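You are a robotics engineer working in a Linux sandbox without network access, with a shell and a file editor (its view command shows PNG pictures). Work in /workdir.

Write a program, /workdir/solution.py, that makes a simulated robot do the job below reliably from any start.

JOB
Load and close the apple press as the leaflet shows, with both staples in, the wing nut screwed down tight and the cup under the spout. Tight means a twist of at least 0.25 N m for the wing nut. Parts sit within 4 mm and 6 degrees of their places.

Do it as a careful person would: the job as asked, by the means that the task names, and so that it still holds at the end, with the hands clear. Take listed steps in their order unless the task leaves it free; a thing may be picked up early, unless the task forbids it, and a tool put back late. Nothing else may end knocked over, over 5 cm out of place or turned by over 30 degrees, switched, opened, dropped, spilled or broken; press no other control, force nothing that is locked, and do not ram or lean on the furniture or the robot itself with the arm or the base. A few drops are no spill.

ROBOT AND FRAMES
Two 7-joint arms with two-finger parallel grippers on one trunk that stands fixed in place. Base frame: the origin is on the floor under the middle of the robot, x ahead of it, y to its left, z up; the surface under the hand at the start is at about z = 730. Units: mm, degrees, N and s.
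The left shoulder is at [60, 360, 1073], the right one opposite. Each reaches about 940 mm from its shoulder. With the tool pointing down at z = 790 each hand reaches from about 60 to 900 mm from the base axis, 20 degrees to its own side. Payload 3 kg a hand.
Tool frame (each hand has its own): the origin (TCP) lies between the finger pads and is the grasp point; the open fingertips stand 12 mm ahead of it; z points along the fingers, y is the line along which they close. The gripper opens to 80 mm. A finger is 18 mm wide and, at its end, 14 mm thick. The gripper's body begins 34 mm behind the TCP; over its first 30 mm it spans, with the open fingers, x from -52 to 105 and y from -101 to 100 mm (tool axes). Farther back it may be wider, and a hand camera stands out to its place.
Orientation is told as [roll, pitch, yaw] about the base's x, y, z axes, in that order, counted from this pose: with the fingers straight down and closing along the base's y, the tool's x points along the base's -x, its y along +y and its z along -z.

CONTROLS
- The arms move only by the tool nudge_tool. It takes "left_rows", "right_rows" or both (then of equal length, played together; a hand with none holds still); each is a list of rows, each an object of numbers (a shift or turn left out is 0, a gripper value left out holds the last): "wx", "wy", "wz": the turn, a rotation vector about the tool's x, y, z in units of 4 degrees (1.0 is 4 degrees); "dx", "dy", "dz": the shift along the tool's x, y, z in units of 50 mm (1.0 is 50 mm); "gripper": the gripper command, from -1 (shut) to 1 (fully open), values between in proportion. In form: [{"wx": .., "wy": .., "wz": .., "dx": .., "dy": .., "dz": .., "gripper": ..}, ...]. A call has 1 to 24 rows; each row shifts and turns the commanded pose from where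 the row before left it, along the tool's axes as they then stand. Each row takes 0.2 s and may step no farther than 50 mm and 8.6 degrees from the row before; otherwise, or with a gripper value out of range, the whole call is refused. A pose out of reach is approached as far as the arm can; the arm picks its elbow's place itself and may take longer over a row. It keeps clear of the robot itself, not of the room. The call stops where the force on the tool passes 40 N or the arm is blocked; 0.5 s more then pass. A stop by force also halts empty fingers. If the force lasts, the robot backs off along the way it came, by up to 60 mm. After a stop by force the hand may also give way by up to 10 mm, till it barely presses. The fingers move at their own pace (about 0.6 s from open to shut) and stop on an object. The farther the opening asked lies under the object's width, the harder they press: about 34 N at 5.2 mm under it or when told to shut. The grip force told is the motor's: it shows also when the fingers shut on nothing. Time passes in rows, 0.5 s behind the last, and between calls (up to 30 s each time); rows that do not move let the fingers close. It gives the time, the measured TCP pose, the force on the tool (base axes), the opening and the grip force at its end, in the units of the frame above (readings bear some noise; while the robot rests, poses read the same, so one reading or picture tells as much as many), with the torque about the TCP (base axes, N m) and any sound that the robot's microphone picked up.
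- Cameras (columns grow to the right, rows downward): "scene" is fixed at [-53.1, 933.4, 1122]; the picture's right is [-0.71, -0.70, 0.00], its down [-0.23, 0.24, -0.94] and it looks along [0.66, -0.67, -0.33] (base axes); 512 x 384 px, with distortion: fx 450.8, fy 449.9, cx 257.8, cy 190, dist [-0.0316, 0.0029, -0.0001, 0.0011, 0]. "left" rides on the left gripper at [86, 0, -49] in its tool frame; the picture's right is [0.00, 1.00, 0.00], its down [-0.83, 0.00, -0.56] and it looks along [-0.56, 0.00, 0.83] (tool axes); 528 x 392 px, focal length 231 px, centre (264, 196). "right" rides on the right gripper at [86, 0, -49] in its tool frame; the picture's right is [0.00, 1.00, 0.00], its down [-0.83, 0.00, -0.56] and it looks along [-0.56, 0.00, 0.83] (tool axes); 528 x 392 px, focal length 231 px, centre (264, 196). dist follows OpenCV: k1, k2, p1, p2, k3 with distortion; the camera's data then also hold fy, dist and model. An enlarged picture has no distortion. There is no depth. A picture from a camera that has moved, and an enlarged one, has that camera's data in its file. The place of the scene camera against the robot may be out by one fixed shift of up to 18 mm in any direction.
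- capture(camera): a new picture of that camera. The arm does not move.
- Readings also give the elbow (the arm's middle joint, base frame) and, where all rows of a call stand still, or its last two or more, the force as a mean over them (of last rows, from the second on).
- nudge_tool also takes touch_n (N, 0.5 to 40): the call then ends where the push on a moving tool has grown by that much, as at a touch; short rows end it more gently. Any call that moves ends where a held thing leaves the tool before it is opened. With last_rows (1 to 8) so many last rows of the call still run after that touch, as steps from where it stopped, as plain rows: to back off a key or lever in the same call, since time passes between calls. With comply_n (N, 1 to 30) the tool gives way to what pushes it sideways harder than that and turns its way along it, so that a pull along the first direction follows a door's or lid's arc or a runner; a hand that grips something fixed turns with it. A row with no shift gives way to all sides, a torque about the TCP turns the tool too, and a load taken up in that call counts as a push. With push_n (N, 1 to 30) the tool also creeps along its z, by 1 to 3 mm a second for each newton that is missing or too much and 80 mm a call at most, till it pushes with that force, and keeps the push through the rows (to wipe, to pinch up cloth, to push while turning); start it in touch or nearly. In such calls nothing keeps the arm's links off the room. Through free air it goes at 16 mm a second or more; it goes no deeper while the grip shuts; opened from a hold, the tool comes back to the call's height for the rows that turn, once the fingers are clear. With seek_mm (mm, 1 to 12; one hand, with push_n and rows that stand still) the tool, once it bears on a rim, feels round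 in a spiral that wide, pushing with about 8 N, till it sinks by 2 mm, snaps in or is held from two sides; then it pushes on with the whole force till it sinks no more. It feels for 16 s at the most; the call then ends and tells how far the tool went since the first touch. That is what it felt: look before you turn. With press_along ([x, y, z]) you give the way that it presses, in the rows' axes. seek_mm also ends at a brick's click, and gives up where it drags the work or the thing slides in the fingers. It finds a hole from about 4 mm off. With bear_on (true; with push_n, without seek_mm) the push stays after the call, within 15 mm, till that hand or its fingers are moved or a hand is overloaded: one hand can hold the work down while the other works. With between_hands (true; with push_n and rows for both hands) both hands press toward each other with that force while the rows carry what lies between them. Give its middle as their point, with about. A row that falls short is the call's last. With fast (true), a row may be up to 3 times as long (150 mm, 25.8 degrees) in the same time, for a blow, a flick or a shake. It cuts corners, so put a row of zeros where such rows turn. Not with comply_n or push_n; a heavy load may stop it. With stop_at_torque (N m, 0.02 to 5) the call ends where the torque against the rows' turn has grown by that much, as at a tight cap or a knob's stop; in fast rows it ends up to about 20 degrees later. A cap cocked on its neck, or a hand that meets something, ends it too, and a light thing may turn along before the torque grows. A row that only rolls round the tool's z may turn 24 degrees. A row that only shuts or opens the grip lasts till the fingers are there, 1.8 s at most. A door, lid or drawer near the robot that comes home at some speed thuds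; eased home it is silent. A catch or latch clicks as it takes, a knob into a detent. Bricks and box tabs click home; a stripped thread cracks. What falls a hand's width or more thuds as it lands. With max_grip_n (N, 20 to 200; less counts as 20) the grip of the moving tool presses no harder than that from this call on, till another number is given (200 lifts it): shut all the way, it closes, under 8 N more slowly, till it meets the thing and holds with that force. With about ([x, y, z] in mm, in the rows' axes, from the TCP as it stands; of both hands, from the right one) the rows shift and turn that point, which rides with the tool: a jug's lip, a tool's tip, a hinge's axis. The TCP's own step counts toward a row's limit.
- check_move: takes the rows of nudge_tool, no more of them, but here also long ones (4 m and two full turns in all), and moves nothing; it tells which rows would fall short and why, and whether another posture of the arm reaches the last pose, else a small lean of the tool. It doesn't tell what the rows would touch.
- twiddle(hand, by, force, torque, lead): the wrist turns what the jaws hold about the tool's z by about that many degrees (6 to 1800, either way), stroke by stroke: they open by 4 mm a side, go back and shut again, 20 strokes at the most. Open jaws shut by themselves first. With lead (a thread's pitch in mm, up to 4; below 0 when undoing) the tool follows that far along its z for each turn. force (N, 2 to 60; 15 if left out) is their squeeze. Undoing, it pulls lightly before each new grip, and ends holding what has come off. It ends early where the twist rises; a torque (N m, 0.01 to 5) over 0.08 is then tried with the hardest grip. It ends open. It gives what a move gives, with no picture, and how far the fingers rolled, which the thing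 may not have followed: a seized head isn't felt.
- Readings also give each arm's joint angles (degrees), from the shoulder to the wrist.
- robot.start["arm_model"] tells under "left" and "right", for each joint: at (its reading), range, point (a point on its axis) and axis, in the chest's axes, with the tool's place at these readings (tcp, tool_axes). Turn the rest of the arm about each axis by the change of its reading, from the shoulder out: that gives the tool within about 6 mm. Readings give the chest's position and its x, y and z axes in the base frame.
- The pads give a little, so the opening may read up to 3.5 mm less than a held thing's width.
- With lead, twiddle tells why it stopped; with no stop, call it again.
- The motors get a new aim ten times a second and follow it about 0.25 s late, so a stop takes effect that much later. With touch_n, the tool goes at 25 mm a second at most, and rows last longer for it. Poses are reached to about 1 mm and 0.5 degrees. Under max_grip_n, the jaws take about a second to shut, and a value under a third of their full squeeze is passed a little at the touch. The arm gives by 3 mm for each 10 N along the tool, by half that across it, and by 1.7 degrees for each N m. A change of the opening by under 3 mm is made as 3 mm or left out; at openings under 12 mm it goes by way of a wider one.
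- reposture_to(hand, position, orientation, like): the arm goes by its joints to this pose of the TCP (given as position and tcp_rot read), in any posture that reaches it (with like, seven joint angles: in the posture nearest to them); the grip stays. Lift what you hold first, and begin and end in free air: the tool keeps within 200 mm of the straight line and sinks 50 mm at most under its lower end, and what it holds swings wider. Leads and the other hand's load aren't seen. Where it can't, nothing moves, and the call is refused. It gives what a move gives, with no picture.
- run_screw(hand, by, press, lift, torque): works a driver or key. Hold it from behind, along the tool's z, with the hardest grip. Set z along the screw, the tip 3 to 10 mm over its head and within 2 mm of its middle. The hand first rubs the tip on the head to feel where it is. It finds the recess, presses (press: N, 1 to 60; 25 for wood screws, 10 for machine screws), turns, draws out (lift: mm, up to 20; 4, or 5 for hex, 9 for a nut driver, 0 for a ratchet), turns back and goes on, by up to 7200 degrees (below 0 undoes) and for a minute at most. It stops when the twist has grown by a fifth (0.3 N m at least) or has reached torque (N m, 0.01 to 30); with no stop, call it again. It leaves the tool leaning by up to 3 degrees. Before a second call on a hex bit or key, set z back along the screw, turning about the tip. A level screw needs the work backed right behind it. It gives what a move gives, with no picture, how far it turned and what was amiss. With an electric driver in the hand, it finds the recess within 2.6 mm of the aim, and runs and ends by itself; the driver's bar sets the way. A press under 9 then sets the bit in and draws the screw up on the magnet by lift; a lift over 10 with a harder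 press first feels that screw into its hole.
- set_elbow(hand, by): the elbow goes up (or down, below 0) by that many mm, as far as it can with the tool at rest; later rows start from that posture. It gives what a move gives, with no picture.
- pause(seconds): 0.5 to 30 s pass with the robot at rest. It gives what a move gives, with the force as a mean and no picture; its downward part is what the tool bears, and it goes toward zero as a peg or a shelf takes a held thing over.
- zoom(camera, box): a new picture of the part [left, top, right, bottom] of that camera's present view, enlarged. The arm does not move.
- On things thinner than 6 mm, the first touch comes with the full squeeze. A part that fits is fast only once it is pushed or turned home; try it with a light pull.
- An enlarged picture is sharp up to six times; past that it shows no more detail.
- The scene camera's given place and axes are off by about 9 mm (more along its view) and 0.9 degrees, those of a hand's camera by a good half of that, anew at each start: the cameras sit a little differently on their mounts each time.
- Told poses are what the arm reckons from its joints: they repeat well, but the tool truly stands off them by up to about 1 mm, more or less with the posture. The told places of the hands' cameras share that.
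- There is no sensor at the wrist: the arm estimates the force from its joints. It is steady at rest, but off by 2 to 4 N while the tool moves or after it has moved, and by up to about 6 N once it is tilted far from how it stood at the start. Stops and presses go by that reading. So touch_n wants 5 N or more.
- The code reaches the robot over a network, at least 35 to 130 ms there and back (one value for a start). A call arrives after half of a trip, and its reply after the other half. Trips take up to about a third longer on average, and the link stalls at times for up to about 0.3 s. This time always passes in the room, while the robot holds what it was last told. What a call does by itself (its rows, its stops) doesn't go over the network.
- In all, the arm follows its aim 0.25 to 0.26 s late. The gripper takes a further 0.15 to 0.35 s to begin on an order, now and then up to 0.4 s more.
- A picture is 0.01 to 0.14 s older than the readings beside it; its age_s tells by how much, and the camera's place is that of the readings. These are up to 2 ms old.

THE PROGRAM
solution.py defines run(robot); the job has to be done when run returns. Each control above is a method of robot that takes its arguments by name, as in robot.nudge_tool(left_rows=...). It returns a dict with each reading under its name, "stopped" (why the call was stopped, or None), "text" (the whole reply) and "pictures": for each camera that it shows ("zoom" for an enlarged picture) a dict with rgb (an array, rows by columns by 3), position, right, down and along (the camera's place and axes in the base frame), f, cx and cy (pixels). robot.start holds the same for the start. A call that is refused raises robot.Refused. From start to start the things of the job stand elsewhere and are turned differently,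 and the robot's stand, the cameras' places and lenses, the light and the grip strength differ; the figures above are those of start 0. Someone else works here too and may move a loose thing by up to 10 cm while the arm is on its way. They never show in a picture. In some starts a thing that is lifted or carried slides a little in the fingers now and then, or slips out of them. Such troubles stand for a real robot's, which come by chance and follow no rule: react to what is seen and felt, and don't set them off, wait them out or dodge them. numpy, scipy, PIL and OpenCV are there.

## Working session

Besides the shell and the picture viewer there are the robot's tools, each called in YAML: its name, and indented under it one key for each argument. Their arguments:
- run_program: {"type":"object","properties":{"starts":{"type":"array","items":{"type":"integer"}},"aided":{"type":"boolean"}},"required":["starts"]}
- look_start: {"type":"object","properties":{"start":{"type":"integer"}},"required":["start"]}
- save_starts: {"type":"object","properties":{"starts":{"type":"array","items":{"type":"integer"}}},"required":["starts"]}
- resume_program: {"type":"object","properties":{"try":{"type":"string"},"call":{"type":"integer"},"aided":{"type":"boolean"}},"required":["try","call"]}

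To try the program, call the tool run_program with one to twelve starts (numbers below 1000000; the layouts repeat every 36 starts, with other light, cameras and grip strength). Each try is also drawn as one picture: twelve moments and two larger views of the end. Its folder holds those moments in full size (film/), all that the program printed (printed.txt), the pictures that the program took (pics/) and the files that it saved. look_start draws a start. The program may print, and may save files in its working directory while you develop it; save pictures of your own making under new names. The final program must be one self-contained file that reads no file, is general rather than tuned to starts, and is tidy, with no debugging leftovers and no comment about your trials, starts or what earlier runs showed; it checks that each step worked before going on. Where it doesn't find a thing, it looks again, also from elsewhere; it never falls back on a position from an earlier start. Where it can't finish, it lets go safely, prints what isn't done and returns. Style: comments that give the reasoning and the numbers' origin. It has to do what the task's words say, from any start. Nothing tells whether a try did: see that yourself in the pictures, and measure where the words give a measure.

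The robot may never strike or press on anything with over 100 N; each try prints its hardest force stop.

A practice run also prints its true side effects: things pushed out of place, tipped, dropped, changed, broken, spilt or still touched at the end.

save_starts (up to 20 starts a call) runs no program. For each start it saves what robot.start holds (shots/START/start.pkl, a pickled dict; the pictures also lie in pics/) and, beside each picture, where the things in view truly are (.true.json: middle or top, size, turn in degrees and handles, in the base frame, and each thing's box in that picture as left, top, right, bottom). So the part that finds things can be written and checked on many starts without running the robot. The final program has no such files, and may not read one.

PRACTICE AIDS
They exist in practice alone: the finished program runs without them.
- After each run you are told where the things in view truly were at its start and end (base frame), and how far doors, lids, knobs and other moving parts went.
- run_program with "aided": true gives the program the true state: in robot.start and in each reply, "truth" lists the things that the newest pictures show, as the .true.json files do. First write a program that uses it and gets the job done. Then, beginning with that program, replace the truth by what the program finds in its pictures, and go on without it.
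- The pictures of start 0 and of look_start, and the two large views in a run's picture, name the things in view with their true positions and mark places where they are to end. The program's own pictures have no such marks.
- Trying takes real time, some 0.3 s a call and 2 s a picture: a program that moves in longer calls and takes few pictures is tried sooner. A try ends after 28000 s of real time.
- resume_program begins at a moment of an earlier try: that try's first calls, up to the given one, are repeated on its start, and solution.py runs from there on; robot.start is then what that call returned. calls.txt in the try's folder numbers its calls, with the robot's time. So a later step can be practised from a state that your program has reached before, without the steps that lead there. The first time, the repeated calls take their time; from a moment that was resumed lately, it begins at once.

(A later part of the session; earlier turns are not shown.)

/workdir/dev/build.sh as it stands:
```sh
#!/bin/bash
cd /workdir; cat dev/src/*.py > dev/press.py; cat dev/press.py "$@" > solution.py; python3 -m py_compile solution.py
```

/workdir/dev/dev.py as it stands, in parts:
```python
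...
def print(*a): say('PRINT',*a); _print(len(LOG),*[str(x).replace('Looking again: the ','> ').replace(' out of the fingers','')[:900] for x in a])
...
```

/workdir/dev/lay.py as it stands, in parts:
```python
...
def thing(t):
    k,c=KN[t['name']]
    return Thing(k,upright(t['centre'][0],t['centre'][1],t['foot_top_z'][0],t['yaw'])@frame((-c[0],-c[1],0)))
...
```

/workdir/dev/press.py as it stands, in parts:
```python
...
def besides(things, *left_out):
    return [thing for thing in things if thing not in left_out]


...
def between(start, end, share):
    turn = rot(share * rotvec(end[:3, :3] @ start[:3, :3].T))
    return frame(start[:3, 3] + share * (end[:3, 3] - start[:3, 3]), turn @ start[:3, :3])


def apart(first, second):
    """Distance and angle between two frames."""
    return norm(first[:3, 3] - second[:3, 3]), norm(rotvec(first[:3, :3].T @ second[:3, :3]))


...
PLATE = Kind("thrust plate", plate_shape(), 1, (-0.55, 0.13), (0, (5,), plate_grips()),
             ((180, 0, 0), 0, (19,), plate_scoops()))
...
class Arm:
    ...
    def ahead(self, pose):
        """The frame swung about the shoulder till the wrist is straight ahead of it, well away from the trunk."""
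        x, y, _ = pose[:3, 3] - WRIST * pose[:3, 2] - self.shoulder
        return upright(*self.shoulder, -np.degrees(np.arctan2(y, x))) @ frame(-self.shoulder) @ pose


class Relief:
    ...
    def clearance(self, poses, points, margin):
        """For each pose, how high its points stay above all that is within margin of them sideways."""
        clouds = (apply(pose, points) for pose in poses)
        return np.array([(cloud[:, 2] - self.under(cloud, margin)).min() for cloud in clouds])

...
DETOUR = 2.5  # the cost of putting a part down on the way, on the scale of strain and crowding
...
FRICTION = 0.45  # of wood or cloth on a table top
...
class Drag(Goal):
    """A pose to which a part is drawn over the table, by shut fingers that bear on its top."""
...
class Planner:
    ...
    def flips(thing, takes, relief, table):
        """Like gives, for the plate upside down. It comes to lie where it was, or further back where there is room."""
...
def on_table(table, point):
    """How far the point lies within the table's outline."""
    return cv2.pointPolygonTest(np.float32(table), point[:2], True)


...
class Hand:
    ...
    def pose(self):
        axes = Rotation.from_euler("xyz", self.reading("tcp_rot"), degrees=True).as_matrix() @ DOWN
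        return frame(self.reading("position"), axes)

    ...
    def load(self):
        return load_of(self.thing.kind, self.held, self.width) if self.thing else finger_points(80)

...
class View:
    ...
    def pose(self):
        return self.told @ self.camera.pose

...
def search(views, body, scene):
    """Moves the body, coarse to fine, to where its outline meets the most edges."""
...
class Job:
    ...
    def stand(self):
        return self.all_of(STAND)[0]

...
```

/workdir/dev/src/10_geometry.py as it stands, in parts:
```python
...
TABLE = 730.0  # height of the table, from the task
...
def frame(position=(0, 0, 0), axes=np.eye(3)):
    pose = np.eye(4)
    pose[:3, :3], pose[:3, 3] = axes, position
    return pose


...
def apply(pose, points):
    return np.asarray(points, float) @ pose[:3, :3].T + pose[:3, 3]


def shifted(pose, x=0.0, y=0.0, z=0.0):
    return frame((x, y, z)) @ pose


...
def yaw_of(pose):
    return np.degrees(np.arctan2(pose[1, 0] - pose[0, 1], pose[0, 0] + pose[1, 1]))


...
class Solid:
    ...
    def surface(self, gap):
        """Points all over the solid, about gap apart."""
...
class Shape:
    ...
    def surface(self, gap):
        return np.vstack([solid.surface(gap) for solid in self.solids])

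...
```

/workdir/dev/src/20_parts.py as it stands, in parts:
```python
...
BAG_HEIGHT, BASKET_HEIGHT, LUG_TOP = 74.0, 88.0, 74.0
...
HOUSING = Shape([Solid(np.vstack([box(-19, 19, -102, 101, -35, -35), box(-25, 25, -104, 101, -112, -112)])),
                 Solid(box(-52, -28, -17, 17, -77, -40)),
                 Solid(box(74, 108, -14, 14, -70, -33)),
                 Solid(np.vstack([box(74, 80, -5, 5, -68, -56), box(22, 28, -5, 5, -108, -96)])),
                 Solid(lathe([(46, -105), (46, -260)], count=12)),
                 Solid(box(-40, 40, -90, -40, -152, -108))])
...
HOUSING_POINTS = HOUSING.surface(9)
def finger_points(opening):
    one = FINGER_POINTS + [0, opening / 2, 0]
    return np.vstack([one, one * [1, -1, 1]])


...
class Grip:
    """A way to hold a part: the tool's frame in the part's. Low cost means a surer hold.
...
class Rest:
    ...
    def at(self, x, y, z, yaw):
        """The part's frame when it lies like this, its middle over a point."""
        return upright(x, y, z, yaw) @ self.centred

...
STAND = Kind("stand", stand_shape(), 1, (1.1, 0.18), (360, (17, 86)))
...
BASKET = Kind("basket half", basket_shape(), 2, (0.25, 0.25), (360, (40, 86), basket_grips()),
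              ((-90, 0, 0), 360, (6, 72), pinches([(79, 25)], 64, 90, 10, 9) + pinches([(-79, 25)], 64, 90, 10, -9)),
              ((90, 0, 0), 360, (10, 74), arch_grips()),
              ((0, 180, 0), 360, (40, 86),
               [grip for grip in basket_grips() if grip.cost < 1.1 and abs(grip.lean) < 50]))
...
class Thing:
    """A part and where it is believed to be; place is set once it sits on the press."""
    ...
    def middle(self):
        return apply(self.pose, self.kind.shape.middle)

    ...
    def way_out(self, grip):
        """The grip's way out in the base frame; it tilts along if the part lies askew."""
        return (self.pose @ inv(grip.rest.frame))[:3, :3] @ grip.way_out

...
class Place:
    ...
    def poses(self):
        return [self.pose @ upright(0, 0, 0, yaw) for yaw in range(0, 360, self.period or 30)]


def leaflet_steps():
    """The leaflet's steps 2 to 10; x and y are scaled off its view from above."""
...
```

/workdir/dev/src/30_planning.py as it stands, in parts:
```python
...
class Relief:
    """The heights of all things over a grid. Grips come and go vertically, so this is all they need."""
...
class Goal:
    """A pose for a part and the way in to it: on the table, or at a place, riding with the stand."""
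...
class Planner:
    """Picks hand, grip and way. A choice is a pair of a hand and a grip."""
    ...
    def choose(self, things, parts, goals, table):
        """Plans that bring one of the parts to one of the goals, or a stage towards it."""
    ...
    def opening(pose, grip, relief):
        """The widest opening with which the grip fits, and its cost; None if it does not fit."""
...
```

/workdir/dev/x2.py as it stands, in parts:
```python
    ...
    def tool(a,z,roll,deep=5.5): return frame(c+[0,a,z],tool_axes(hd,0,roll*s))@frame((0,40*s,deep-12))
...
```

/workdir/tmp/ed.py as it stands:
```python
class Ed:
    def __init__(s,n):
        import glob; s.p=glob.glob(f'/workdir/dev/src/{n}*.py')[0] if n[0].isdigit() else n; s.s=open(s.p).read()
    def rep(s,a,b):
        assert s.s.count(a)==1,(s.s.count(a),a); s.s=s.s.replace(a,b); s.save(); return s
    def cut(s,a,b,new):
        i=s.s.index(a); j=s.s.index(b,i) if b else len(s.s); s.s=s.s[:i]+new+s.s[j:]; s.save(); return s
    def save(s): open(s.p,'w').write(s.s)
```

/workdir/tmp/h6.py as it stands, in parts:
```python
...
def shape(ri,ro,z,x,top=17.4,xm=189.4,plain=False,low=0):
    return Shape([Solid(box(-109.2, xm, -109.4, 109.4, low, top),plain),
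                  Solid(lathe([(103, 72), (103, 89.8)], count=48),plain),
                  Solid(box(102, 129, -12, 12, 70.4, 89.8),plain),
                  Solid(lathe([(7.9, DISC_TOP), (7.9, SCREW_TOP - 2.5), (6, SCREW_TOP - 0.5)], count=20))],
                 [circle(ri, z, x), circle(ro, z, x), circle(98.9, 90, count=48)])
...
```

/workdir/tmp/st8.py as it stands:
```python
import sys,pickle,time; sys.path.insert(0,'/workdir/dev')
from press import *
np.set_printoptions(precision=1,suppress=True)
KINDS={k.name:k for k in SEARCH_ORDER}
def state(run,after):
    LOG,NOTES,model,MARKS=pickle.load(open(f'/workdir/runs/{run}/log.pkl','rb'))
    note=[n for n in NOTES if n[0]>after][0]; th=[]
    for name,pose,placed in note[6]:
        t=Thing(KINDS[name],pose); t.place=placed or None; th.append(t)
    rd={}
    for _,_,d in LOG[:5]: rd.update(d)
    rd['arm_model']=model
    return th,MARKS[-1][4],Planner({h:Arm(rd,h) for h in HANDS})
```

```bash
cd /workdir/tmp && export OMP_NUM_THREADS=1 OPENBLAS_NUM_THREADS=1 && cat > ar1.py <<'EOF'
from st8 import *
rest=BASKET.rests[2]; part=Thing(BASKET,rest.at(0,0,TABLE,0)); pts=apply(part.pose,BASKET.shape.surface(1.5)); tree=cKDTree(pts)
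for h,g in rest.choices[:len(rest.choices)//2]:
    t=part.pose@g.tool; out=[]
    for op in (21,35):
        d=[(tree.query(apply(shifted(t,*f*part.way_out(g)),finger_points(op)))[0].min(),tree.query(apply(shifted(t,*f*part.way_out(g)),HOUSING.surface(3)))[0].min()) for f in range(0,61,4)]
        out.append((op,np.min(d,0),round(apply(t,finger_points(op))[:,2].min()-TABLE,1)))
    print(g.lean,g.way_out,np.round(t[:3,3]-[0,0,TABLE],1),out,'housing z',round(apply(t,HOUSING_POINTS)[:,2].min()-TABLE,1),Planner.opening(part.pose,g,Relief([])))
    loc=apply(inv(t),pts); pad=loc[(abs(loc[:,0])<8.6)&(loc[:,2]>-6)&(loc[:,2]<12)&(abs(loc[:,1])<30)]; print('   pad y',pad[:,1].min().round(1),pad[:,1].max().round(1))
th,table,pl=state('056_start300',333)
part=[t for t in th if t.kind is BASKET and not t.place][0]; stand=[t for t in th if t.kind is STAND][0]
places=[p for p in leaflet_steps()[1]]; done=[t for t in th if t.kind is BASKET and t.place][0]
place=max(places,key=lambda p:norm((stand.pose@p.pose@frame((0,40,0)))[:3,3]-done.middle()))
goals=[Goal(p,place,stand) for p in place.poses()]
t0=time.time(); plans=pl.choose(th,[part],goals,table); print(time.time()-t0,len(plans),part.middle(),yaw_of(part.pose@inv(part.rest.frame)))
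for p in sorted(plans,key=lambda p:p.cost)[:6]: print(round(p.cost,1),p.hand,p.grip.lean,p.grip.way_out,p.grip.tool[:3,3],type(p.goal).__name__,p.opening)
EOF
python3 ar1.py
```

```text
35 (0, 0.9, 0.44) [74.2 42.9 23. ] [(21, array([4.9, 3.5]), np.float64(1.5)), (35, array([11.6,  3.5]), np.float64(-0.6))] housing z 10.5 (np.float64(21.0), 2.283333333333333)
   pad y -4.7 4.5
35 (0, -0.9, 0.44) [ 74.2 -44.1  23. ] [(21, array([4.9, 4.8]), np.float64(1.5)), (35, array([7.2, 4.8]), np.float64(-0.6))] housing z 10.2 (np.float64(21.0), 3.283333333333333)
   pad y -4.5 4.7
45 (0, 0.9, 0.44) [74.2 36.9 22.8] [(21, array([3.5, 4.3]), np.float64(1.5)), (35, array([10.1,  4.3]), np.float64(-0.6))] housing z 4.1 (np.float64(21.0), 1.45)
   pad y -4.7 4.5
45 (0, -0.9, 0.44) [ 74.2 -44.1  22.8] [(21, array([ 4.6, 11.5]), np.float64(1.5)), (35, array([ 8.3, 11.5]), np.float64(-0.6))] housing z 3.8 (np.float64(21.0), 4.8500000000000005)
   pad y -4.4 4.7
35 (0, 0.9, 0.44) [-74.2  42.9  23. ] [(21, array([4.8, 3.6]), np.float64(1.5)), (35, array([11.6,  3.6]), np.float64(-0.6))] housing z 10.2 (np.float64(21.0), 2.283333333333333)
   pad y -4.5 4.7
35 (0, -0.9, 0.44) [-74.2 -44.1  23. ] [(21, array([4.9, 4.8]), np.float64(1.5)), (35, array([7.2, 4.8]), np.float64(-0.6))] housing z 10.5 (np.float64(21.0), 3.283333333333333)
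   pad y -4.7 4.5
45 (0, 0.9, 0.44) [-74.2  36.9  22.8] [(21, array([3.2, 4.4]), np.float64(1.5)), (35, array([10. ,  4.4]), np.float64(-0.6))] housing z 3.8 (np.float64(21.0), 2.8499999999999996)
   pad y -4.5 4.7
45 (0, -0.9, 0.44) [-74.2 -44.1  22.8] [(21, array([ 4.6, 11.5]), np.float64(1.5)), (35, array([ 8.3, 11.5]), np.float64(-0.6))] housing z 4.1 (np.float64(21.0), 3.45)
   pad y -4.7 4.5
4.049072027206421 24 [832.7 274.4 769.7] -89.37103155901895
13.3 left 20 (0.0, 0.0, 1.0) [ 0.  98.4 43.9] Drag 0.0
13.3 left -20 (0.0, 0.0, 1.0) [ 0.  98.4 43.9] Drag 0.0
13.4 left -20 (0.0, 0.0, 1.0) [ 0.  98.4 43.9] Drag 0.0
13.4 left 20 (0.0, 0.0, 1.0) [ 0.  98.4 43.9] Drag 0.0
13.5 left -40 (0.0, 0.0, 1.0) [ 0.  99.  43.9] Drag 0.0
13.5 left -20 (0.0, 0.0, 1.0) [ 0.  98.4 43.9] Drag 0.0
```

```bash
cd /workdir/tmp && python3 - <<'EOF'
from ed import Ed
e=Ed('20')
e.rep("Grip(74.2 * side, -depth, 8,","Grip(73.9 * side, -depth, 9,")
e.rep("Grip(74.2 * side, -BASKET_HEIGHT, 8,","Grip(73.9 * side, -BASKET_HEIGHT, 9,")
EOF
cd /workdir; grep -n "rest 2\|find basket" runs/056_start314/dev.txt | cut -c1-150 | head -20; sed -n 70,120p dev/dev.py
```

```text
69:183    find basket half 309 s [(np.float64(0.86), 2, [421.0, 559.0, 770.0], 'err [0.3, -0.4, 0.4] -0.3 tilt 90.0/90')]
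93:217 == basket half rest 2 left lean 0 roll 0.0 skew 0 cost 7.6 DRAG [94.0, 35.0] [421.0, 559.0, 770.0] grip [0.0, 96.0, 44.0] t 402.3
104:253    find basket half 228 s [(np.float64(0.83), 2, [503.0, 590.0, 770.0], 'err [0.6, -0.3, 0.4] 0.3 tilt 90.0/90')]
106:253 == basket half rest 2 left lean 0 roll 0.0 skew 0 cost 7.6 DRAG [29.0, -7.0] [503.0, 590.0, 770.0] grip [0.0, 96.0, 44.0] t 467.3
117:283    find basket half 218 s [(np.float64(0.83), 2, [523.0, 586.0, 770.0], 'err [0.1, -0.4, 0.4] 0.3 tilt 90.0/90')]
119:283 == basket half rest 2 left lean 0 roll 0.0 skew 0 cost 7.6 DRAG [22.0, -20.0] [523.0, 586.0, 770.0] grip [0.0, 96.0, 44.0] t 543.3
130:314    find basket half 174 s [(np.float64(0.85), 2, [535.0, 575.0, 770.0], 'err [-0.3, -0.2, 0.4] 0.1 tilt 90.0/90')]
132:314 == basket half rest 2 left lean 40 roll 0 skew 0 cost 9.3 MEET z198 lean 45 place [535.0, 575.0, 770.0] grip [96.0, 21.0, 66.0] t 622.5
148:376 == basket half rest 2 right lean -20 roll 0 skew 0 cost 5.8 MEET z196 lean 52 place [330.0, 473.0, 770.0] grip [-96.0, 20.0, 66.0] t 761.1
151:379 == basket half rest 2 left lean -20 roll 0 skew 0 cost 6.6 MEET z197 lean 52 place [330.0, 473.0, 770.0] grip [96.0, 20.0, 66.0] t 777.3
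163:404 == basket half rest 2 right lean -20 roll 0 skew 0 cost 5.8 MEET z196 lean 52 place [330.0, 473.0, 770.0] grip [-96.0, 20.0, 66.0] t 824.9
166:407 == basket half rest 2 left lean -20 roll 0 skew 0 cost 6.6 MEET z197 lean 52 place [330.0, 473.0, 770.0] grip [96.0, 20.0, 66.0] t 841.1
            except Trouble as t:
                if 'off its place' not in str(t): raise
            plan.thing.place,plan.thing.pose=go.place,self.stand.pose@own; self.blind=s[2]; print('SHIFTED',self.kind.name); return
        try: return super().transfer(plan)
        finally: self.kind=None
    def take(self,hand,thing,grip):
        super().take(hand,thing,grip); plan=self.plan
        drops=DROPS.get(plan.thing.kind.name)
        if drops and plan.grip.rest is plan.thing.kind.upright:
            d=drops.pop(0)
            if d:
                rng=np.random.default_rng(int(abs(hand.pose[0,3])*10)); height,share,tilt=d[:3]
                way=plan.path[2:-2]; k=int(share*(len(way)-1)); tool=shifted(way[k] if share else hand.pose,z=height)
                if share: hand.move(*way[:k+1],step=30.)
                hand.move(tool)
                for _ in range(30):
                    a=rng.uniform(0,6.28) if len(d)<4 else np.radians(yaw_of(hand.thing.pose)+d[3]+rng.normal(0,_)); t=frame(tool[:3,3],rot([tilt*np.cos(a),tilt*np.sin(a),0])@tool[:3,:3])
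                    if not tilt or (self.relief(hand).clearance([t,between(tool,t,.5)],np.vstack([HOUSING_POINTS,hand.load()]),6).min()>8 and hand.reaches([t]) and np.isfinite(hand.arm.follow(hand.joints,[[between(tool,t,k/4) for k in range(5)]],self.relief(hand))[1]).all()): hand.move(t); break
                thing=hand.thing; hand.let_go(35); hand.jaws(0); hand.play([{}]*3)
                raise Lost(thing,'was DROPPED')
    blind=0
    def strays(self,views,limit):
        if self.blind>0: self.blind-=len(views)==2; return {}
        return super().strays(views,limit)
    def pin(self,hand,goal,view,aside):
        r=super().pin(hand,goal,view,aside); say('     pin',r,[terr(b) for b in self.all_of(BASKET)])
        if not r: print('pin miss')
        return r
    def misfit(self,thing,place):
        r=super().misfit(thing,place)
        if r<4: say('     misfit',thing.kind.name,round(r,2))
        return r
    def stroke(self,hand):
        r=super().stroke(hand); say('     stroke',r,f1(apply(inv(self.stand.pose),hand.pose[:3,3])),'w',hand.width,'F',f1(hand.reading('wrist_force')),'T',hand.reading('wrist_torque')[2]); return r
    def survey(self):
        say('survey'); super().survey(); say('missing',[k.name for k in self.missing()])
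    def look_around(self,trouble):
        say('look around',trouble.thing.kind.name,f1(trouble.thing.middle(),0)); super().look_around(trouble); say('missing',[k.name for k in self.missing()])
_run,_Job,_Link=run,Job,Link
def traced(action):
    def wrapped(self):
        try: action(self)
        except Trouble: raise
        except Exception: print(traceback.format_exc()[-900:]); raise
    return wrapped
DevJob.work,DevJob.leave=traced(Job.work),traced(Job.leave)
def run(robot):
    global Job,Link
    JOB[0]=job=DevJob(LogLink(robot)); Job,Link=(lambda link:job),(lambda robot:None)
    try: _run(robot)
    finally:
```

```bash
cd /workdir; sed -i "s/^CASES=.*/CASES=[('056_start300',317,None,BASKET),('056_start314',166,None,BASKET)]/" dev/x4.py; grep -n "DROPPED" runs/056_start314/dev.txt | head -4; python3 - <<'EOF'
import re,glob,numpy as np
for f in sorted(glob.glob('/workdir/runs/0[45]*/dev.txt')):
    L=open(f).read().split('\n')
    for i,l in enumerate(L):
        m=re.search(r'== (.*) rest (\d).* DRAG (\[.*?\]) (\[.*?\])',l)
        if m:
            for k in L[i+1:i+40]:
                if '==' in k: break
                n=re.search(r'find '+m[1]+r'.*?, (\d), (\[.*?\])',k)
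                if n:
                    d=np.array(eval(m[3])); got=(np.array(eval(n[2]))-eval(m[4]))[:2]; u=d/np.linalg.norm(d)
                    print(f.split('/')[-2],m[1],m[2],n[1],'want',round(np.linalg.norm(d)),'got',round(got@u),'side',round(got[0]*u[1]-got[1]*u[0])); break
EOF
./dev/build.sh dev/dev.py dev/res.py dev/x4.py
```

```text
29:96 PRINT Looking again: the bag was DROPPED.
64:166 PRINT Looking again: the basket half was DROPPED.
227:531 PRINT Looking again: the staple was DROPPED.
291:672 PRINT Looking again: the board was DROPPED.
042_start188 thrust plate 1 1 want 100 got 100 side -1
044_start321 bag 0 0 want 100 got -46 side -60
045_start321 bag 0 0 want 100 got 99 side 2
051_start308 board 1 1 want 100 got 70 side 11
051_start308 board 1 1 want 100 got 105 side 7
051_start311 staple 1 1 want 100 got 63 side -2
051_start311 staple 1 1 want 60 got 59 side 0
056_start300 basket half 2 2 want 100 got 94 side -2
056_start314 basket half 2 2 want 100 got 88 side 0
056_start314 basket half 2 2 want 30 got 20 side -1
056_start314 basket half 2 2 want 30 got 16 side 0
056_start317 staple 1 1 want 100 got 6 side 1
056_start320 wing nut 1 1 want 59 got 48 side 1
```

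resume_program:
  try: "056_start300"
  call: 317
  aided: true

```text
start 300: the program ran to its end; ended at 1072 s after 193 calls; force stops 1, the hardest at 40 N; side effects: none; picture: runs/058_start300/film.png
truly, at the start (base frame, mm): press stand middle [503.0, 180.0, 854.0], turned -88.0 degrees; basket half middle [407.0, 496.0, 774.0], turned -111.0 degrees; pomace bag middle [797.0, 346.0, 767.0], turned -152.0 degrees; press board middle [569.0, -124.0, 744.0], turned -97.0 degrees; basket staple middle [649.0, 676.0, 764.0], turned -80.0 degrees; press block middle [496.0, -5.0, 741.0], turned -95.0 degrees; press block middle [432.0, -205.0, 741.0], turned -112.0 degrees; basket half middle [618.0, 496.0, 774.0], turned -81.0 degrees; pomace bag middle [791.0, 676.0, 767.0], turned 23.0 degrees; press board middle [692.0, -75.0, 744.0], turned -94.0 degrees; basket staple middle [588.0, 665.0, 764.0], turned -80.0 degrees; press block middle [723.0, 146.0, 741.0], turned -52.0 degrees; press block middle [439.0, -63.0, 741.0], turned -77.0 degrees; thrust plate middle [642.0, -349.0, 740.0], turned -24.0 degrees; juice cup middle [471.0, 744.0, 752.0], turned -107.0 degrees; wing nut middle [780.0, -231.0, 745.0], turned -82.0 degrees
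truly, at the end (base frame, mm): press stand middle [503.0, 180.0, 854.0], turned -88.0 degrees; basket half middle [545.0, 222.0, 850.0], turned -88.0 degrees; pomace bag middle [546.0, 222.0, 847.0], turned -88.0 degrees; press board middle [569.0, -124.0, 744.0], turned -97.0 degrees; basket staple middle [649.0, 676.0, 764.0], turned -80.0 degrees; press block middle [496.0, -5.0, 741.0], turned -95.0 degrees; press block middle [432.0, -205.0, 741.0], turned -112.0 degrees; basket half middle [456.0, 219.0, 850.0], turned 93.0 degrees; pomace bag middle [458.0, 219.0, 847.0], turned 92.0 degrees; press board middle [692.0, -75.0, 744.0], turned -94.0 degrees; basket staple middle [588.0, 665.0, 764.0], turned -80.0 degrees; press block middle [723.0, 146.0, 741.0], turned -52.0 degrees; press block middle [439.0, -63.0, 741.0], turned -77.0 degrees; thrust plate middle [642.0, -349.0, 740.0], turned -24.0 degrees; juice cup middle [471.0, 744.0, 752.0], turned -107.0 degrees; wing nut middle [780.0, -231.0, 745.0], turned -82.0 degrees
18 repo ok [647.0, 297.0, 1088.0] [6.0, -2.0, 0.0, 125.0, -4.0, 37.0, -171.0] [22.0, -2.0, -16.0, 125.0, -4.0, 37.0, -171.0]
27 the left hand ended 1 mm short (stopped in row 1 (left hand): the force on the tool passed its limit at 40 N (the readings are from after the stop); the commanded pose is now the measured one)
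44 the basket half has been moved to where a grip fits
53 repo ok [604.0, 395.0, 1088.0] [-10.0, -4.0, 2.0, 123.0, 20.0, 56.0, -79.0] [-8.0, -4.0, -0.0, 124.0, 20.0, 56.0, -79.0]
74 the basket half has been moved to where a grip fits
84 repo ok [597.0, 428.0, 1088.0] [-14.0, -5.0, 2.0, 123.0, 21.0, 57.0, -83.0] [-24.0, -5.0, 12.0, 124.0, 22.0, 57.0, -83.0]
94 repo ok [701.0, 447.0, 1088.0] [9.0, 4.0, -18.0, 126.0, -16.0, 12.0, -186.0] [13.0, 4.0, -22.0, 126.0, -15.0, 12.0, -187.0]
125 repo ok [270.0, 620.0, 1088.0] [-46.0, -40.0, -5.0, 153.0, -3.0, 67.0, -78.0] [-44.0, -40.0, -6.0, 153.0, -5.0, 67.0, -77.0]
188 next staple
```

```bash
cd /workdir; grep -v "loc stand\|loc bag\|misfit" runs/058_start300/dev.txt | cut -c1-175 | head -70; cat tmp/lp.py
```

```text
3 look around basket half [827.0, 274.0, 825.0]
16    find basket half 68 s [(np.float64(0.86), 2, [833.0, 274.0, 770.0], 'err [-1.1, -0.6, 0.4] -0.4 tilt 90.0/90')]
16 missing []
16 == basket half rest 2 left lean 20 roll 0.0 skew 0 cost 13.3 DRAG [86.0, 51.0] [833.0, 274.0, 770.0] grip [0.0, 98.0, 44.0] t 674.8
18       reposture left 
18 PRINT repo ok [647.0, 297.0, 1088.0] [6.0, -2.0, 0.0, 125.0, -4.0, 37.0, -171.0] [22.0, -2.0, -16.0, 125.0, -4.0, 37.0, -171.0]
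22      loc basket half 0.64 405 by [-0.5, 0.3, -0.0] 0.1 err [-1.6, -0.3, 0.4] -0.3 tilt 90.0/90
22      loc basket half 0.64 403 by [0.1, -0.1, 0.2] 0.3 err [-1.5, -0.4, 0.6] -0.2 tilt 90.3/90
27       stopped: stopped in row 1 (left hand): the force on the tool passed its limit at 40 N (the readings are from after the stop); the commanded
27 PRINT the left hand ended 1 mm short (stopped in row 1 (left hand): the force on the tool passed its limit at 40 N (the readings are from after the stop); the commanded pos
30 == basket half rest 2 left lean 20 roll 0.0 skew 0 cost 13.2 DRAG [86.0, 51.0] [832.0, 275.0, 770.0] grip [0.0, 98.0, 44.0] t 736.5
35      loc basket half 0.63 405 by [0.6, 0.3, -0.0] 0.1 err [-1.1, -0.0, 0.4] -0.3 tilt 90.0/90
35      loc basket half 0.63 404 by [0.0, 0.0, -0.1] 0.3 err [-1.1, 0.0, 0.3] -0.3 tilt 90.3/90
41      loc basket half 0.62 326 by [-0.2, -0.1, -0.0] 0.0 err [-1.3, -0.1, 0.4] -0.4 tilt 90.0/90
44 PRINT the basket half has been moved to where a grip fits
47 look around basket half [918.0, 326.0, 770.0]
53       reposture left 
53 PRINT repo ok [604.0, 395.0, 1088.0] [-10.0, -4.0, 2.0, 123.0, 20.0, 56.0, -79.0] [-8.0, -4.0, -0.0, 124.0, 20.0, 56.0, -79.0]
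61    find basket half 23 s [(np.float64(0.87), 2, [912.0, 318.0, 770.0], 'err [-1.1, -0.8, 0.4] -0.5 tilt 90.0/90')]
61 missing []
61 == basket half rest 2 left lean -40 roll 0.0 skew 0 cost 11.8 DRAG [8.0, 59.0] [912.0, 318.0, 770.0] grip [-0.0, 99.0, 44.0] t 793.1
66      loc basket half 0.57 306 by [0.6, -0.0, -0.0] 0.0 err [-0.5, -0.8, 0.4] -0.5 tilt 90.0/90
66      loc basket half 0.6 305 by [-0.9, 0.3, 0.4] 0.5 err [-1.4, -0.5, 0.8] -0.4 tilt 89.5/90
72      loc basket half 0.46 385 by [0.4, 0.3, 0.0] 0.5 err [-0.1, -0.5, 0.4] 0.0 tilt 90.0/90
74 PRINT the basket half has been moved to where a grip fits
77 look around basket half [920.0, 378.0, 770.0]
84       reposture left 
84 PRINT repo ok [597.0, 428.0, 1088.0] [-14.0, -5.0, 2.0, 123.0, 21.0, 57.0, -83.0] [-24.0, -5.0, 12.0, 124.0, 22.0, 57.0, -83.0]
92    find basket half 23 s [(np.float64(0.87), 2, [921.0, 375.0, 770.0], 'err [-1.2, -0.4, 0.4] 0.0 tilt 90.0/90')]
92 missing []
92 == basket half rest 2 left lean 35 roll 0.0 skew 0 cost 12.9 TABLE [921.0, 375.0, 770.0] grip [-74.0, 28.0, 88.0] t 876.0
94       reposture left 
94 PRINT repo ok [701.0, 447.0, 1088.0] [9.0, 4.0, -18.0, 126.0, -16.0, 12.0, -186.0] [13.0, 4.0, -22.0, 126.0, -15.0, 12.0, -187.0]
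98      loc basket half 0.58 155 by [-0.3, 0.3, -0.0] 0.1 err [-1.5, -0.1, 0.4] 0.1 tilt 90.0/90
98      loc basket half 0.57 158 by [-0.4, 0.1, 0.2] 1.1 err [-1.9, -0.0, 0.6] 0.2 tilt 88.9/90
104      loc basket half 0.51 168 by [-0.2, 0.2, -0.0] 0.1 err [-1.7, 0.1, 0.4] 0.1 tilt 90.0/90
105      grasp left w 10.3 of 9 off 0.4 F [0.1, 2.0, 1.1]
107      held basket half 0.47 165 by [-1.3, -0.5, -0.7] 1.0 err [-1.6, 0.4, -0.4] 0.4 tilt 89.1/89
113      held basket half 0.44 166 by [-0.6, -0.4, -2.1] 1.2 err [-1.1, 1.1, -0.3] 0.0 tilt 88.9/86
118      lower True [-0.1, 0.5, -1.0] w 10.3 F [-0.3, 0.2, 1.6]
123      loc basket half 0.56 408 by [-0.7, 0.8, -0.0] 0.4 err [-1.7, 0.8, 0.4] -0.4 tilt 90.0/90
123      loc basket half 0.59 406 by [0.2, -0.1, 0.1] 0.3 err [-1.5, 0.7, 0.5] -0.5 tilt 90.2/90
123 == basket half rest 2 right lean 45 roll 0.0 skew 0 cost 5.1 MEET z115 lean 52 place [315.0, -323.0, 770.0] grip [74.0, 27.0, 7.0] t 957.3
125       reposture left 
125 PRINT repo ok [270.0, 620.0, 1088.0] [-46.0, -40.0, -5.0, 153.0, -3.0, 67.0, -78.0] [-44.0, -40.0, -6.0, 153.0, -5.0, 67.0, -77.0]
132      loc basket half 0.66 213 by [0.9, -1.5, -0.0] 0.0 err [-0.9, -0.7, 0.4] -0.4 tilt 90.0/90
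132      loc basket half 0.66 212 by [-0.3, 0.1, -0.8] 0.4 err [-1.1, -0.6, -0.4] 0.0 tilt 90.0/90
138      loc basket half 0.53 182 by [-0.2, -0.4, -0.0] 0.1 err [-1.0, -1.1, 0.4] -0.5 tilt 90.0/90
139      grasp right w 10.3 of 9 off 0.4 F [2.3, -2.6, -0.3]
141      held basket half 0.56 174 by [-0.0, -0.1, -0.6] 0.2 err [-1.2, -0.9, -0.7] 0.5 tilt 90.3/90
145      held basket half 0.58 176 by [-0.0, -0.4, -0.4] 0.1 err [-1.1, -0.4, -1.4] -0.3 tilt 70.6/71
151      held basket half 0.58 174 by [-0.1, -0.3, 0.0] 0.2 err [-0.7, -0.7, -2.4] 0.4 tilt 70.7/71
153      loc basket half 0.7 418 by [1.3, 0.7, 1.9] 0.9 err [-0.5, -0.2, 0.3] -0.2 tilt 71.5/71
155      loc basket half 0.71 286 by [1.3, -0.2, 1.8] 0.9 err [0.5, -1.1, 0.1] -0.7 tilt 70.9/71
159      grasp left w 9.4 of 9 off 0.4 F [0.4, 0.6, -0.2]
167      held basket half 0.69 227 by [-0.3, 0.3, -0.8] 0.8 err [0.8, -1.2, 0.6] -0.8 tilt 70.4/70
175      held basket half 0.76 231 by [-0.7, -0.3, -0.2] 0.5 err [-1.6, -1.1, -1.2] -0.4 tilt 0.1/0
177      held basket half 0.76 214 by [-0.1, 0.1, -0.1] 0.1 err [-0.8, -1.4, -0.6] 0.3 tilt 0.2/0
182      lower True [-0.3, -0.8, 5.2] w 9.4 F [0.9, 3.0, 1.0]
188      loc basket half 0.7 488 by [-2.0, 0.0, -0.0] 0.8 err [-1.7, -1.4, -0.1] -0.2 tilt 0.0/0
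188      loc basket half 0.72 480 by [0.3, -0.1, 0.1] 0.5 err [-1.4, -1.5, -0.1] -0.1 tilt 0.5/0
188      loc basket half 0.77 343 by [-0.5, -0.1, -0.0] 0.1 err [-1.7, -1.1, -0.1] -0.4 tilt 0.0/0
188      loc basket half 0.78 339 by [0.4, 0.2, -0.7] 0.2 err [-1.3, -0.9, -0.8] -0.4 tilt 0.2/0
188      loc basket half 0.7 487 by [-0.0, -0.0, 0.0] 0.0 err [-1.8, -1.4, -0.1] -0.2 tilt 0.0/0
188      loc basket half 0.72 482 by [0.3, -0.1, 0.0] 0.5 err [-1.4, -1.5, -0.1] -0.1 tilt 0.5/0
188 PRINT next staple
# usage: lp.py RUN cols scale calls...   pictures from the log by call number
import sys,pickle,cv2,numpy as np
LOG=pickle.load(open(f'/workdir/runs/{sys.argv[1]}/log.pkl','rb'))[0]; cols=int(sys.argv[2]); sc=float(sys.argv[3]); ims=[]
idx=[]
for a in sys.argv[4:]:
    if '-' in a: x,y=a.split('-');idx+=range(int(x),int(y)+1)
    else: idx.append(int(a))
for i in idx:
    t,a,d=LOG[i-1]
    if t!='capture': continue
    for k,p in d['pictures'].items():
        im=cv2.imdecode(p['rgb'],1)[...,::-1]; im=cv2.resize(np.uint8(np.clip(im*1.25,0,255)),None,fx=sc,fy=sc,interpolation=cv2.INTER_CUBIC)
        cv2.putText(im,f'{i} {k}',(3,14),0,0.5,(0,255,255),1); ims.append(im)
while len(ims)%cols: ims.append(np.zeros_like(ims[0]))
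cv2.imwrite('/workdir/tmp/a.png',np.vstack([np.hstack(ims[i:i+cols]) for i in range(0,len(ims),cols)]))
```

```bash
cd /workdir; cat > tmp/cl.py <<'EOF'
# cl.py RUN a b hand: calls
import sys,pickle,numpy as np
L=pickle.load(open(f'/workdir/runs/{sys.argv[1]}/log.pkl','rb'))[0]; h=sys.argv[4]
for i in range(int(sys.argv[2]),int(sys.argv[3])+1):
    t,a,d=L[i-1]; rows=a.get(h+'_rows',[])
    print(i,t,len(rows),{k:v for k,v in a.items() if 'rows' not in k},np.round([sum(r.get(k,0) for r in rows)*50 for k in('dx','dy','dz')],1).tolist(),d.get(h+'_position'),'F',d.get(h+'_wrist_force'),'w',d.get(h+'_grip_width'),np.round(d.get(h+'_joint angles',[])).tolist(),(d.get('stopped') or '')[:50])
EOF
python3 tmp/cl.py 058_start300 22 41 left; grep -n "passed its limit" runs/05[1-8]*/dev.txt runs/04*/dev.txt | cut -c1-90
```

```text
22 capture 0 {'camera': 'left'} [0, 0, 0] None F None w None [] 
23 nudge_tool 1 {} [-4.5, 1.7, 9.5] [832.0, 274.5, 874.8] F [1.3, 1.8, 0.0] w 0.0 [14.0, 46.0, -9.0, 86.0, 7.0, 28.0, -177.0] 
24 nudge_tool 11 {'touch_n': 7.0} [-16.8, -0.3, 47.1] [833.1, 274.4, 825.6] F [1.4, 1.6, 1.7] w 0.0 [13.0, 51.0, -7.0, 85.0, 7.0, 24.0, -177.0] 
25 nudge_tool 1 {} [-1.0, -0.3, 0.6] [832.5, 274.5, 825.3] F [1.3, 1.8, 3.9] w 0.0 [13.0, 51.0, -8.0, 84.0, 7.0, 25.0, -176.0] 
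26 nudge_tool 1 {} [-0.3, -0.2, 0.5] [832.3, 274.6, 825.3] F [0.4, 2.1, 5.0] w 0.0 [13.0, 51.0, -8.0, 85.0, 7.0, 24.0, -176.0] 
27 nudge_tool 1 {} [-0.1, -0.1, 0.5] [831.6, 274.9, 825.4] F [2.0, 0.5, -0.4] w 0.7 [14.0, 51.0, -9.0, 85.0, 9.0, 24.0, -178.0] stopped in row 1 (left hand): the force on the too
28 nudge_tool 1 {} [0, 0, 0] [832.1, 274.9, 825.5] F [1.6, 1.0, -0.8] w 8.1 [14.0, 51.0, -9.0, 85.0, 9.0, 24.0, -178.0] 
29 nudge_tool 6 {'touch_n': 15.0} [20.6, 0.2, -56.3] [832.1, 274.8, 884.9] F [0.4, 0.9, -1.8] w 8.1 [14.0, 45.0, -9.0, 87.0, 7.0, 29.0, -177.0] 
30 nudge_tool 16 {} [-103.6, -22.5, -254.3] [647.3, 298.2, 1088.7] F [1.6, 1.2, -0.3] w 8.1 [20.0, -2.0, -14.0, 125.0, -4.0, 37.0, -170.0] 
31 check_move 16 {} [103.8, 23.6, 255.1] None F None w None [] 
32 nudge_tool 16 {} [103.8, 23.6, 255.1] [832.7, 273.8, 884.0] F [1.1, 0.8, 0.3] w 8.1 [14.0, 45.0, -9.0, 86.0, 8.0, 29.0, -177.0] 
33 check_move 11 {} [60.1, -52.2, 84.9] None F None w None [] 
34 nudge_tool 1 {} [0, 0, 0] [832.6, 273.8, 884.1] F [1.1, 0.9, 0.4] w 0.0 [14.0, 45.0, -9.0, 86.0, 8.0, 29.0, -177.0] 
35 capture 0 {'camera': 'left'} [0, 0, 0] None F None w None [] 
36 nudge_tool 1 {} [-2.9, -1.2, 8.9] [833.1, 275.0, 874.9] F [0.7, 1.3, 0.9] w 0.0 [14.0, 46.0, -9.0, 86.0, 7.0, 28.0, -177.0] 
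37 nudge_tool 11 {'touch_n': 7.0} [-17.4, 0.1, 47.0] [832.8, 275.2, 825.3] F [1.5, 1.0, 2.8] w 0.0 [14.0, 52.0, -9.0, 85.0, 9.0, 25.0, -178.0] 
38 nudge_tool 1 {} [-0.1, 0.2, 0.6] [832.8, 275.2, 825.3] F [1.7, 1.4, 3.8] w 0.0 [14.0, 52.0, -9.0, 85.0, 9.0, 25.0, -177.0] 
39 nudge_tool 1 {} [-0.1, 0.2, 0.6] [832.8, 275.2, 825.3] F [0.8, 1.4, 4.9] w 0.0 [14.0, 52.0, -9.0, 85.0, 9.0, 25.0, -177.0] 
40 nudge_tool 1 {} [-0.1, 0.2, 0.6] [832.8, 275.1, 825.3] F [1.5, 2.9, 5.5] w 0.0 [14.0, 52.0, -9.0, 85.0, 9.0, 25.0, -178.0] 
41 capture 0 {'camera': 'left'} [0, 0, 0] None F None w None [] 
runs/056_start317/dev.txt:178:419       stopped: stopped in row 9 (left hand): the force o
runs/058_start300/dev.txt:14:27       stopped: stopped in row 1 (left hand): the force on 
runs/058_start300/dev.txt:15:27 PRINT the left hand ended 1 mm short (stopped in row 1 (le
```

```bash
cd /workdir; sed -n 160,200p runs/056_start317/dev.txt | grep -v "loc stand\|misfit" | cut -c1-190; python3 tmp/cl.py 056_start317 413 422 left
```

```text
389      held staple 0.77 168 by [-0.0, -0.2, -0.2] 0.3 err [-1.2, 0.9, -0.5] -0.1 tilt 0.3/0
400      lower True [0.2, 0.1, -0.6] w 21.4 F [1.5, -1.0, -0.6]
400      pin True ['err [-0.6, 1.1, -0.1] 0.0 tilt 0.0/0', 'err [-0.4, 0.3, -0.1] -0.3 tilt 0.0/0']
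405      loc staple 0.8 226 by [-0.3, 0.2, -0.0] 0.8 err [-0.2, 0.4, -0.0] -1.1 tilt 0.0/0
405      loc staple 0.77 224 by [0.0, -0.1, 0.1] 0.4 err [-0.2, 0.3, 0.1] -1.1 tilt 0.4/0
405      loc staple 0.8 226 by [-0.0, -0.0, 0.0] 0.1 err [-0.2, 0.4, -0.0] -1.2 tilt 0.0/0
405      loc staple 0.77 224 by [0.0, -0.1, 0.1] 0.4 err [-0.2, 0.3, 0.1] -1.1 tilt 0.4/0
405 == staple rest 1 left lean -20 roll 0.0 skew 0 cost 10.7 DRAG [56.0, 83.0] [644.0, 262.0, 741.0] grip [-17.0, 1.0, 18.0] t 758.2
412      loc staple 0.74 163 by [-0.2, -0.8, 0.3] 1.2 err [-0.9, 0.4, -0.6] -0.9 tilt 70.9/70
418      loc staple 0.75 45 by [-0.0, -0.0, -0.4] 0.5 err [-1.0, 0.4, -0.9] -0.6 tilt 70.8/70
419       stopped: stopped in row 9 (left hand): the force on the tool passed its limit at 40 N (the readings are from after the stop); the commanded
420 PRINT Looking again: the staple has been moved to where a grip fits.
423 look around staple [701.0, 345.0, 741.0]
440    find staple 48 s [(np.float64(0.91), 1, [648.0, 267.0, 734.0], 'err [-0.5, 1.3, -0.5] 0.1 tilt 90.0/90')]
440 missing []
440 == staple rest 1 left lean -20 roll 0 skew 0 cost 6.2 MEET z260 lean 0 place [648.0, 267.0, 734.0] grip [-12.0, 0.0, 14.0] t 811.9
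449      loc staple 0.72 145 by [-0.4, -0.7, 0.0] 0.4 err [-0.9, 0.6, -0.5] 0.5 tilt 90.0/90
455      loc staple 0.7 125 by [0.4, -1.5, 0.0] 0.0 err [-0.5, -1.0, -0.5] 0.5 tilt 90.0/90
456      grasp left w 26.5 of 28 off 1.1 F [1.6, -0.7, 0.8]
458      held staple 0.62 91 by [-0.2, -0.1, 0.3] 0.1 err [-0.8, 0.7, -0.5] 17.5 tilt 89.9/91
463      held staple 0.61 94 by [-0.0, 0.0, 0.2] 0.1 err [0.3, 0.3, 0.5] 21.5 tilt 62.4/63
469      held staple 0.65 91 by [-0.1, -0.0, -0.1] 0.2 err [-0.4, 1.0, 0.7] 20.7 tilt 61.7/62
471      loc staple 0.7 90 by [-0.6, -1.9, -0.8] 0.5 err [-1.0, -1.7, -0.3] 20.5 tilt 62.1/62
473      loc staple 0.82 136 by [-0.7, -1.7, -0.2] 0.1 err [-1.1, -1.7, 0.3] 20.7 tilt 61.7/62
475      grasp right w 22.1 of 22 off 0.3 F [1.3, -2.1, 3.6]
483      held staple 0.77 146 by [-0.4, 0.1, 0.2] 0.2 err [-0.5, -1.7, 0.4] 20.6 tilt 61.8/62
491      held staple 0.77 146 by [-1.1, 0.1, 0.0] 0.7 err [-0.1, -0.1, 0.6] -0.3 tilt 0.3/1
413 nudge_tool 1 {} [19.4, -1.5, 6.8] [643.5, 294.8, 800.2] F [0.1, -1.5, 1.1] w 0.0 [8.0, 32.0, -4.0, 117.0, 41.0, 36.0, -119.0] 
414 nudge_tool 10 {'touch_n': 7.0} [1.1, 1.3, 49.9] [645.6, 278.8, 752.6] F [0.5, 0.3, -0.5] w 0.0 [7.0, 39.0, -2.0, 114.0, 43.0, 32.0, -121.0] 
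415 nudge_tool 1 {} [-0.5, -0.6, -0.3] [644.6, 277.1, 754.0] F [0.1, -1.0, 1.1] w 0.0 [8.0, 39.0, -2.0, 114.0, 43.0, 32.0, -120.0] 
416 nudge_tool 1 {} [1.6, 0.5, 0.4] [644.6, 279.1, 752.2] F [2.6, -1.0, -0.8] w 0.0 [7.0, 39.0, -1.0, 114.0, 43.0, 32.0, -121.0] 
417 nudge_tool 1 {} [-0.9, 0.4, -0.6] [644.9, 278.7, 753.3] F [2.0, -0.7, -0.3] w 0.0 [7.0, 39.0, -1.0, 114.0, 43.0, 32.0, -121.0] 
418 capture 0 {'camera': 'left'} [0, 0, 0] None F None w None [] 
419 nudge_tool 24 {'push_n': 8, 'press_along': [0.3502073812594674, 0.0016348005414433542, 0.9366707626154324]} [69.9, 52.4, -25.9] [651.8, 286.0, 749.7] F [2.4, -1.8, 0.7] w 0.0 [6.0, 40.0, -2.0, 112.0, 42.0, 32.0, -121.0] stopped in row 9 (left hand): the force on the too
420 nudge_tool 4 {} [-20.9, 0.0, -56.2] [652.1, 286.2, 809.6] F [0.0, -1.2, 1.0] w 0.0 [8.0, 32.0, -3.0, 115.0, 39.0, 37.0, -116.0] 
421 nudge_tool 1 {} [0, 0, 0] [652.1, 286.2, 809.6] F [-0.1, -1.2, 1.1] w 8.2 [8.0, 32.0, -3.0, 115.0, 39.0, 37.0, -116.0] 
422 nudge_tool 6 {'touch_n': 15.0} [-20.9, 0.1, -56.2] [651.5, 286.5, 869.4] F [1.0, -1.0, 0.3] w 8.2 [8.0, 25.0, -5.0, 117.0, 35.0, 42.0, -112.0] 
```

```bash
cd /workdir/tmp && export OMP_NUM_THREADS=1 OPENBLAS_NUM_THREADS=1 && python3 - <<'EOF'
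from ed import Ed
e=Ed('30')
e.cut('''        retakes = self.takes([pose for _, pose in moves], thing.rest.choices, relief)
''','''        foot, plans = corners''','''        # It may lag behind the fingers; if no grip fits 14 mm short of the goal, a second drag is likely.
        retakes = self.retakes(thing, [pose for _, pose in moves], relief, table)
        short = self.retakes(thing, [shifted(pose, *-14 * ways[k]) for k, pose in moves], relief, table)
        later = [DETOUR * (3 + thing.detours) + min(far + DETOUR, max(far, near)) for far, near in zip(retakes, short)]
''')
e.rep('''Grip(*spot[:2], top + 1, heading''','''Grip(*spot[:2], top + 3, heading''')
e.rep('''            goals = [(Drag(pose), DETOUR * (3 + thing.detours) + min(cost for _, cost in found.values()))
                     for (k, pose), found in zip(moves, retakes) if found and ahead[k] > FRICTION * (top - TABLE)]
''','''            goals = [(Drag(pose), cost) for (k, pose), cost in zip(moves, later)
                     if np.isfinite(cost) and ahead[k] > FRICTION * (top - TABLE)]
''')
e.rep('''    def drags(self, thing, things, relief, table):''','''    def retakes(self, thing, poses, relief, table):
        """What the best grip would cost with the thing at each of the poses."""
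        costs = []
        for pose, takes in zip(poses, self.takes(poses, thing.rest.choices, relief)):
            useful = self.flips(Thing(PLATE, pose), takes, relief, table) if thing.rest is PLATE.rests[1] else takes
            costs.append(min((takes[choice][1] for choice in useful), default=np.inf))
        return costs

    def drags(self, thing, things, relief, table):''')
EOF
cd /workdir; cat dev/src/*.py > dev/press.py; awk 'length>120' dev/press.py; cd tmp; cat > ar2.py <<'EOF'
from st8 import *
import glob,os,re
seed=int(sys.argv[1]); rng=np.random.default_rng(seed); R=int(sys.argv[3]) if len(sys.argv)>3 else 2
runs=sorted(d.split('/')[-1] for d in glob.glob('/workdir/runs/05[16]_start*'))
for n in range(int(sys.argv[2])):
    run=runs[rng.integers(len(runs))]
    call=int(re.search(r'^(\d+) == basket',open(f'/workdir/runs/{run}/dev.txt').read(),re.M)[1])
    th,table,pl=state(run,call); stand=[t for t in th if t.kind is STAND][0]
    halves=[t for t in th if t.kind is BASKET]; part=halves[rng.integers(2)]; start=part.middle(); rel=Relief(besides(th,part))
    while True:
        xy=(start+rng.uniform(0,1.1)*(stand.pose[:3,3]-start))[:2]+rng.normal(0,70,2); part.pose=BASKET.rests[R].at(*xy,TABLE,rng.uniform(0,360))
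        if rel.clearance([part.pose],BASKET.points,2)[0]>-1 and on_table(table,part.middle())>100: break
    th=[t for t in th if t is part or t.kind is not BASKET or rng.random()<0.5]
    goals=[Goal(p,place,stand) for place in leaflet_steps()[1][:1] for p in place.poses()]
    hist=[]; t0=time.time()
    for k in range(6):
        plans=pl.choose(th,[part],goals,table)
        if not plans: hist.append('NONE'); break
        p=min(plans,key=lambda p:p.cost); g=p.goal; hist.append(f'{type(g).__name__[:4]}{p.cost:.0f}'+('' if isinstance(g,Drag) else 'bt'[p.grip.way_out[1]<0]))
        if isinstance(g,Meeting): break
        part.detours+=1
        part.pose=between(part.pose,g.at(),1-min(1,rng.uniform(0,14)/apart(part.pose,g.at())[0])) if isinstance(g,Drag) else g.at()
    print(run[-3:],np.round(xy),round(norm(xy-stand.pose[:2,3])),*hist,f'{time.time()-t0:.0f}s',flush=True)
EOF
(timeout 500 python3 ar2.py 1 25 > o1.txt & timeout 500 python3 ar2.py 2 25 > o2.txt; wait); paste -d'|' o1.txt o2.txt
```

```text
300 [412. 408.] 208 Goal12t Meet6b 5s|318 [501. 529.] 363 Meet7b 4s
319 [544. 429.] 227 Goal11b Meet7b 7s|313 [365. 187.] 248 Goal13t Meet6b 4s
300 [445. 483.] 270 Meet5b 1s|301 [403. 499.] 255 Meet5b 1s
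301 [471. 488.] 218 Meet6b 1s|308 [422. 331.] 179 Goal12t Meet7b 6s
302 [771. 392.] 218 Drag10 Meet12b 5s|308 [689. 129.] 294 Goal11b Meet10b 7s
307 [796. 231.] 167 NONE 2s|302 [765. 407.] 224 Drag9 Meet12b 6s
315 [718. 358.] 212 Drag11 Drag14 Meet15t 11s|313 [684. 469.] 236 Goal14t Meet5b 4s
312 [793. 481.] 283 Goal13t Meet7b 6s|301 [419. 518.] 264 Meet8b 3s
311 [703. 537.] 346 Meet7b 3s|319 [464. 357.] 184 Goal12b Meet7b 6s
302 [433. 421.] 255 Goal12b Meet5b 4s|311 [416. 381.] 323 Meet6b 1s
311 [503. 383.] 259 Meet7b 4s|Traceback (most recent call last):
  File "/workdir/tmp/ar2.py", line 7, in <module>
    call=int(re.search(r'^(\d+) == basket',open(f'/workdir/runs/{run}/dev.txt').read(),re.M)[1])
             ~~~~~~~~~~~~~~~~~~~~~~~~~~~~~~~~~~~~~~~~~~~~~~~~~~~~~~~~~~~~~~~~~~~~~~~~~~~~~~~^^^
TypeError: 'NoneType' object is not subscriptable
Traceback (most recent call last):
  File "/workdir/tmp/ar2.py", line 7, in <module>
    call=int(re.search(r'^(\d+) == basket',open(f'/workdir/runs/{run}/dev.txt').read(),re.M)[1])
             ~~~~~~~~~~~~~~~~~~~~~~~~~~~~~~~~~~~~~~~~~~~~~~~~~~~~~~~~~~~~~~~~~~~~~~~~~~~~~~~^^^
TypeError: 'NoneType' object is not subscriptable
```

```bash
cd /workdir/tmp && export OMP_NUM_THREADS=1 OPENBLAS_NUM_THREADS=1 && sed -i "s|^runs=.*|runs=sorted(d.split('/')[-1] for d in glob.glob('/workdir/runs/05[16]_start*') if '== basket' in open(d+'/dev.txt').read())|" ar2.py && (timeout 550 python3 ar2.py 3 60 > o1.txt & timeout 550 python3 ar2.py 4 60 > o2.txt; wait); cat o1.txt o2.txt | sed 's/.*\] *[0-9]* //; s/ [0-9]*s$//; s/[0-9]//g' | sort | uniq -c | sort -rn; grep -h "NONE" o1.txt o2.txt
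```

```text
     48 Meetb
     21 Goalt Meetb
     17 Goalb Meetb
      9 Drag Meetb
      5 Goalt Goalb Goalb Drag Drag Drag
      4 Goalt Goalb Meetb
      3 Drag Meett
      2 Goalt Meett
      2 Goalt Goalt Meett
      2 Goalb Goalb Goalb Drag Drag Drag
      2 Drag Drag Meetb
      1 NONE
      1 Drag Goalt Meetb
      1 Drag Drag Goalb Meetb
      1 Drag Drag Drag Drag Meett
      1 Drag Drag Drag Drag Meetb
310 [868. 163.] 285 NONE 3s
```

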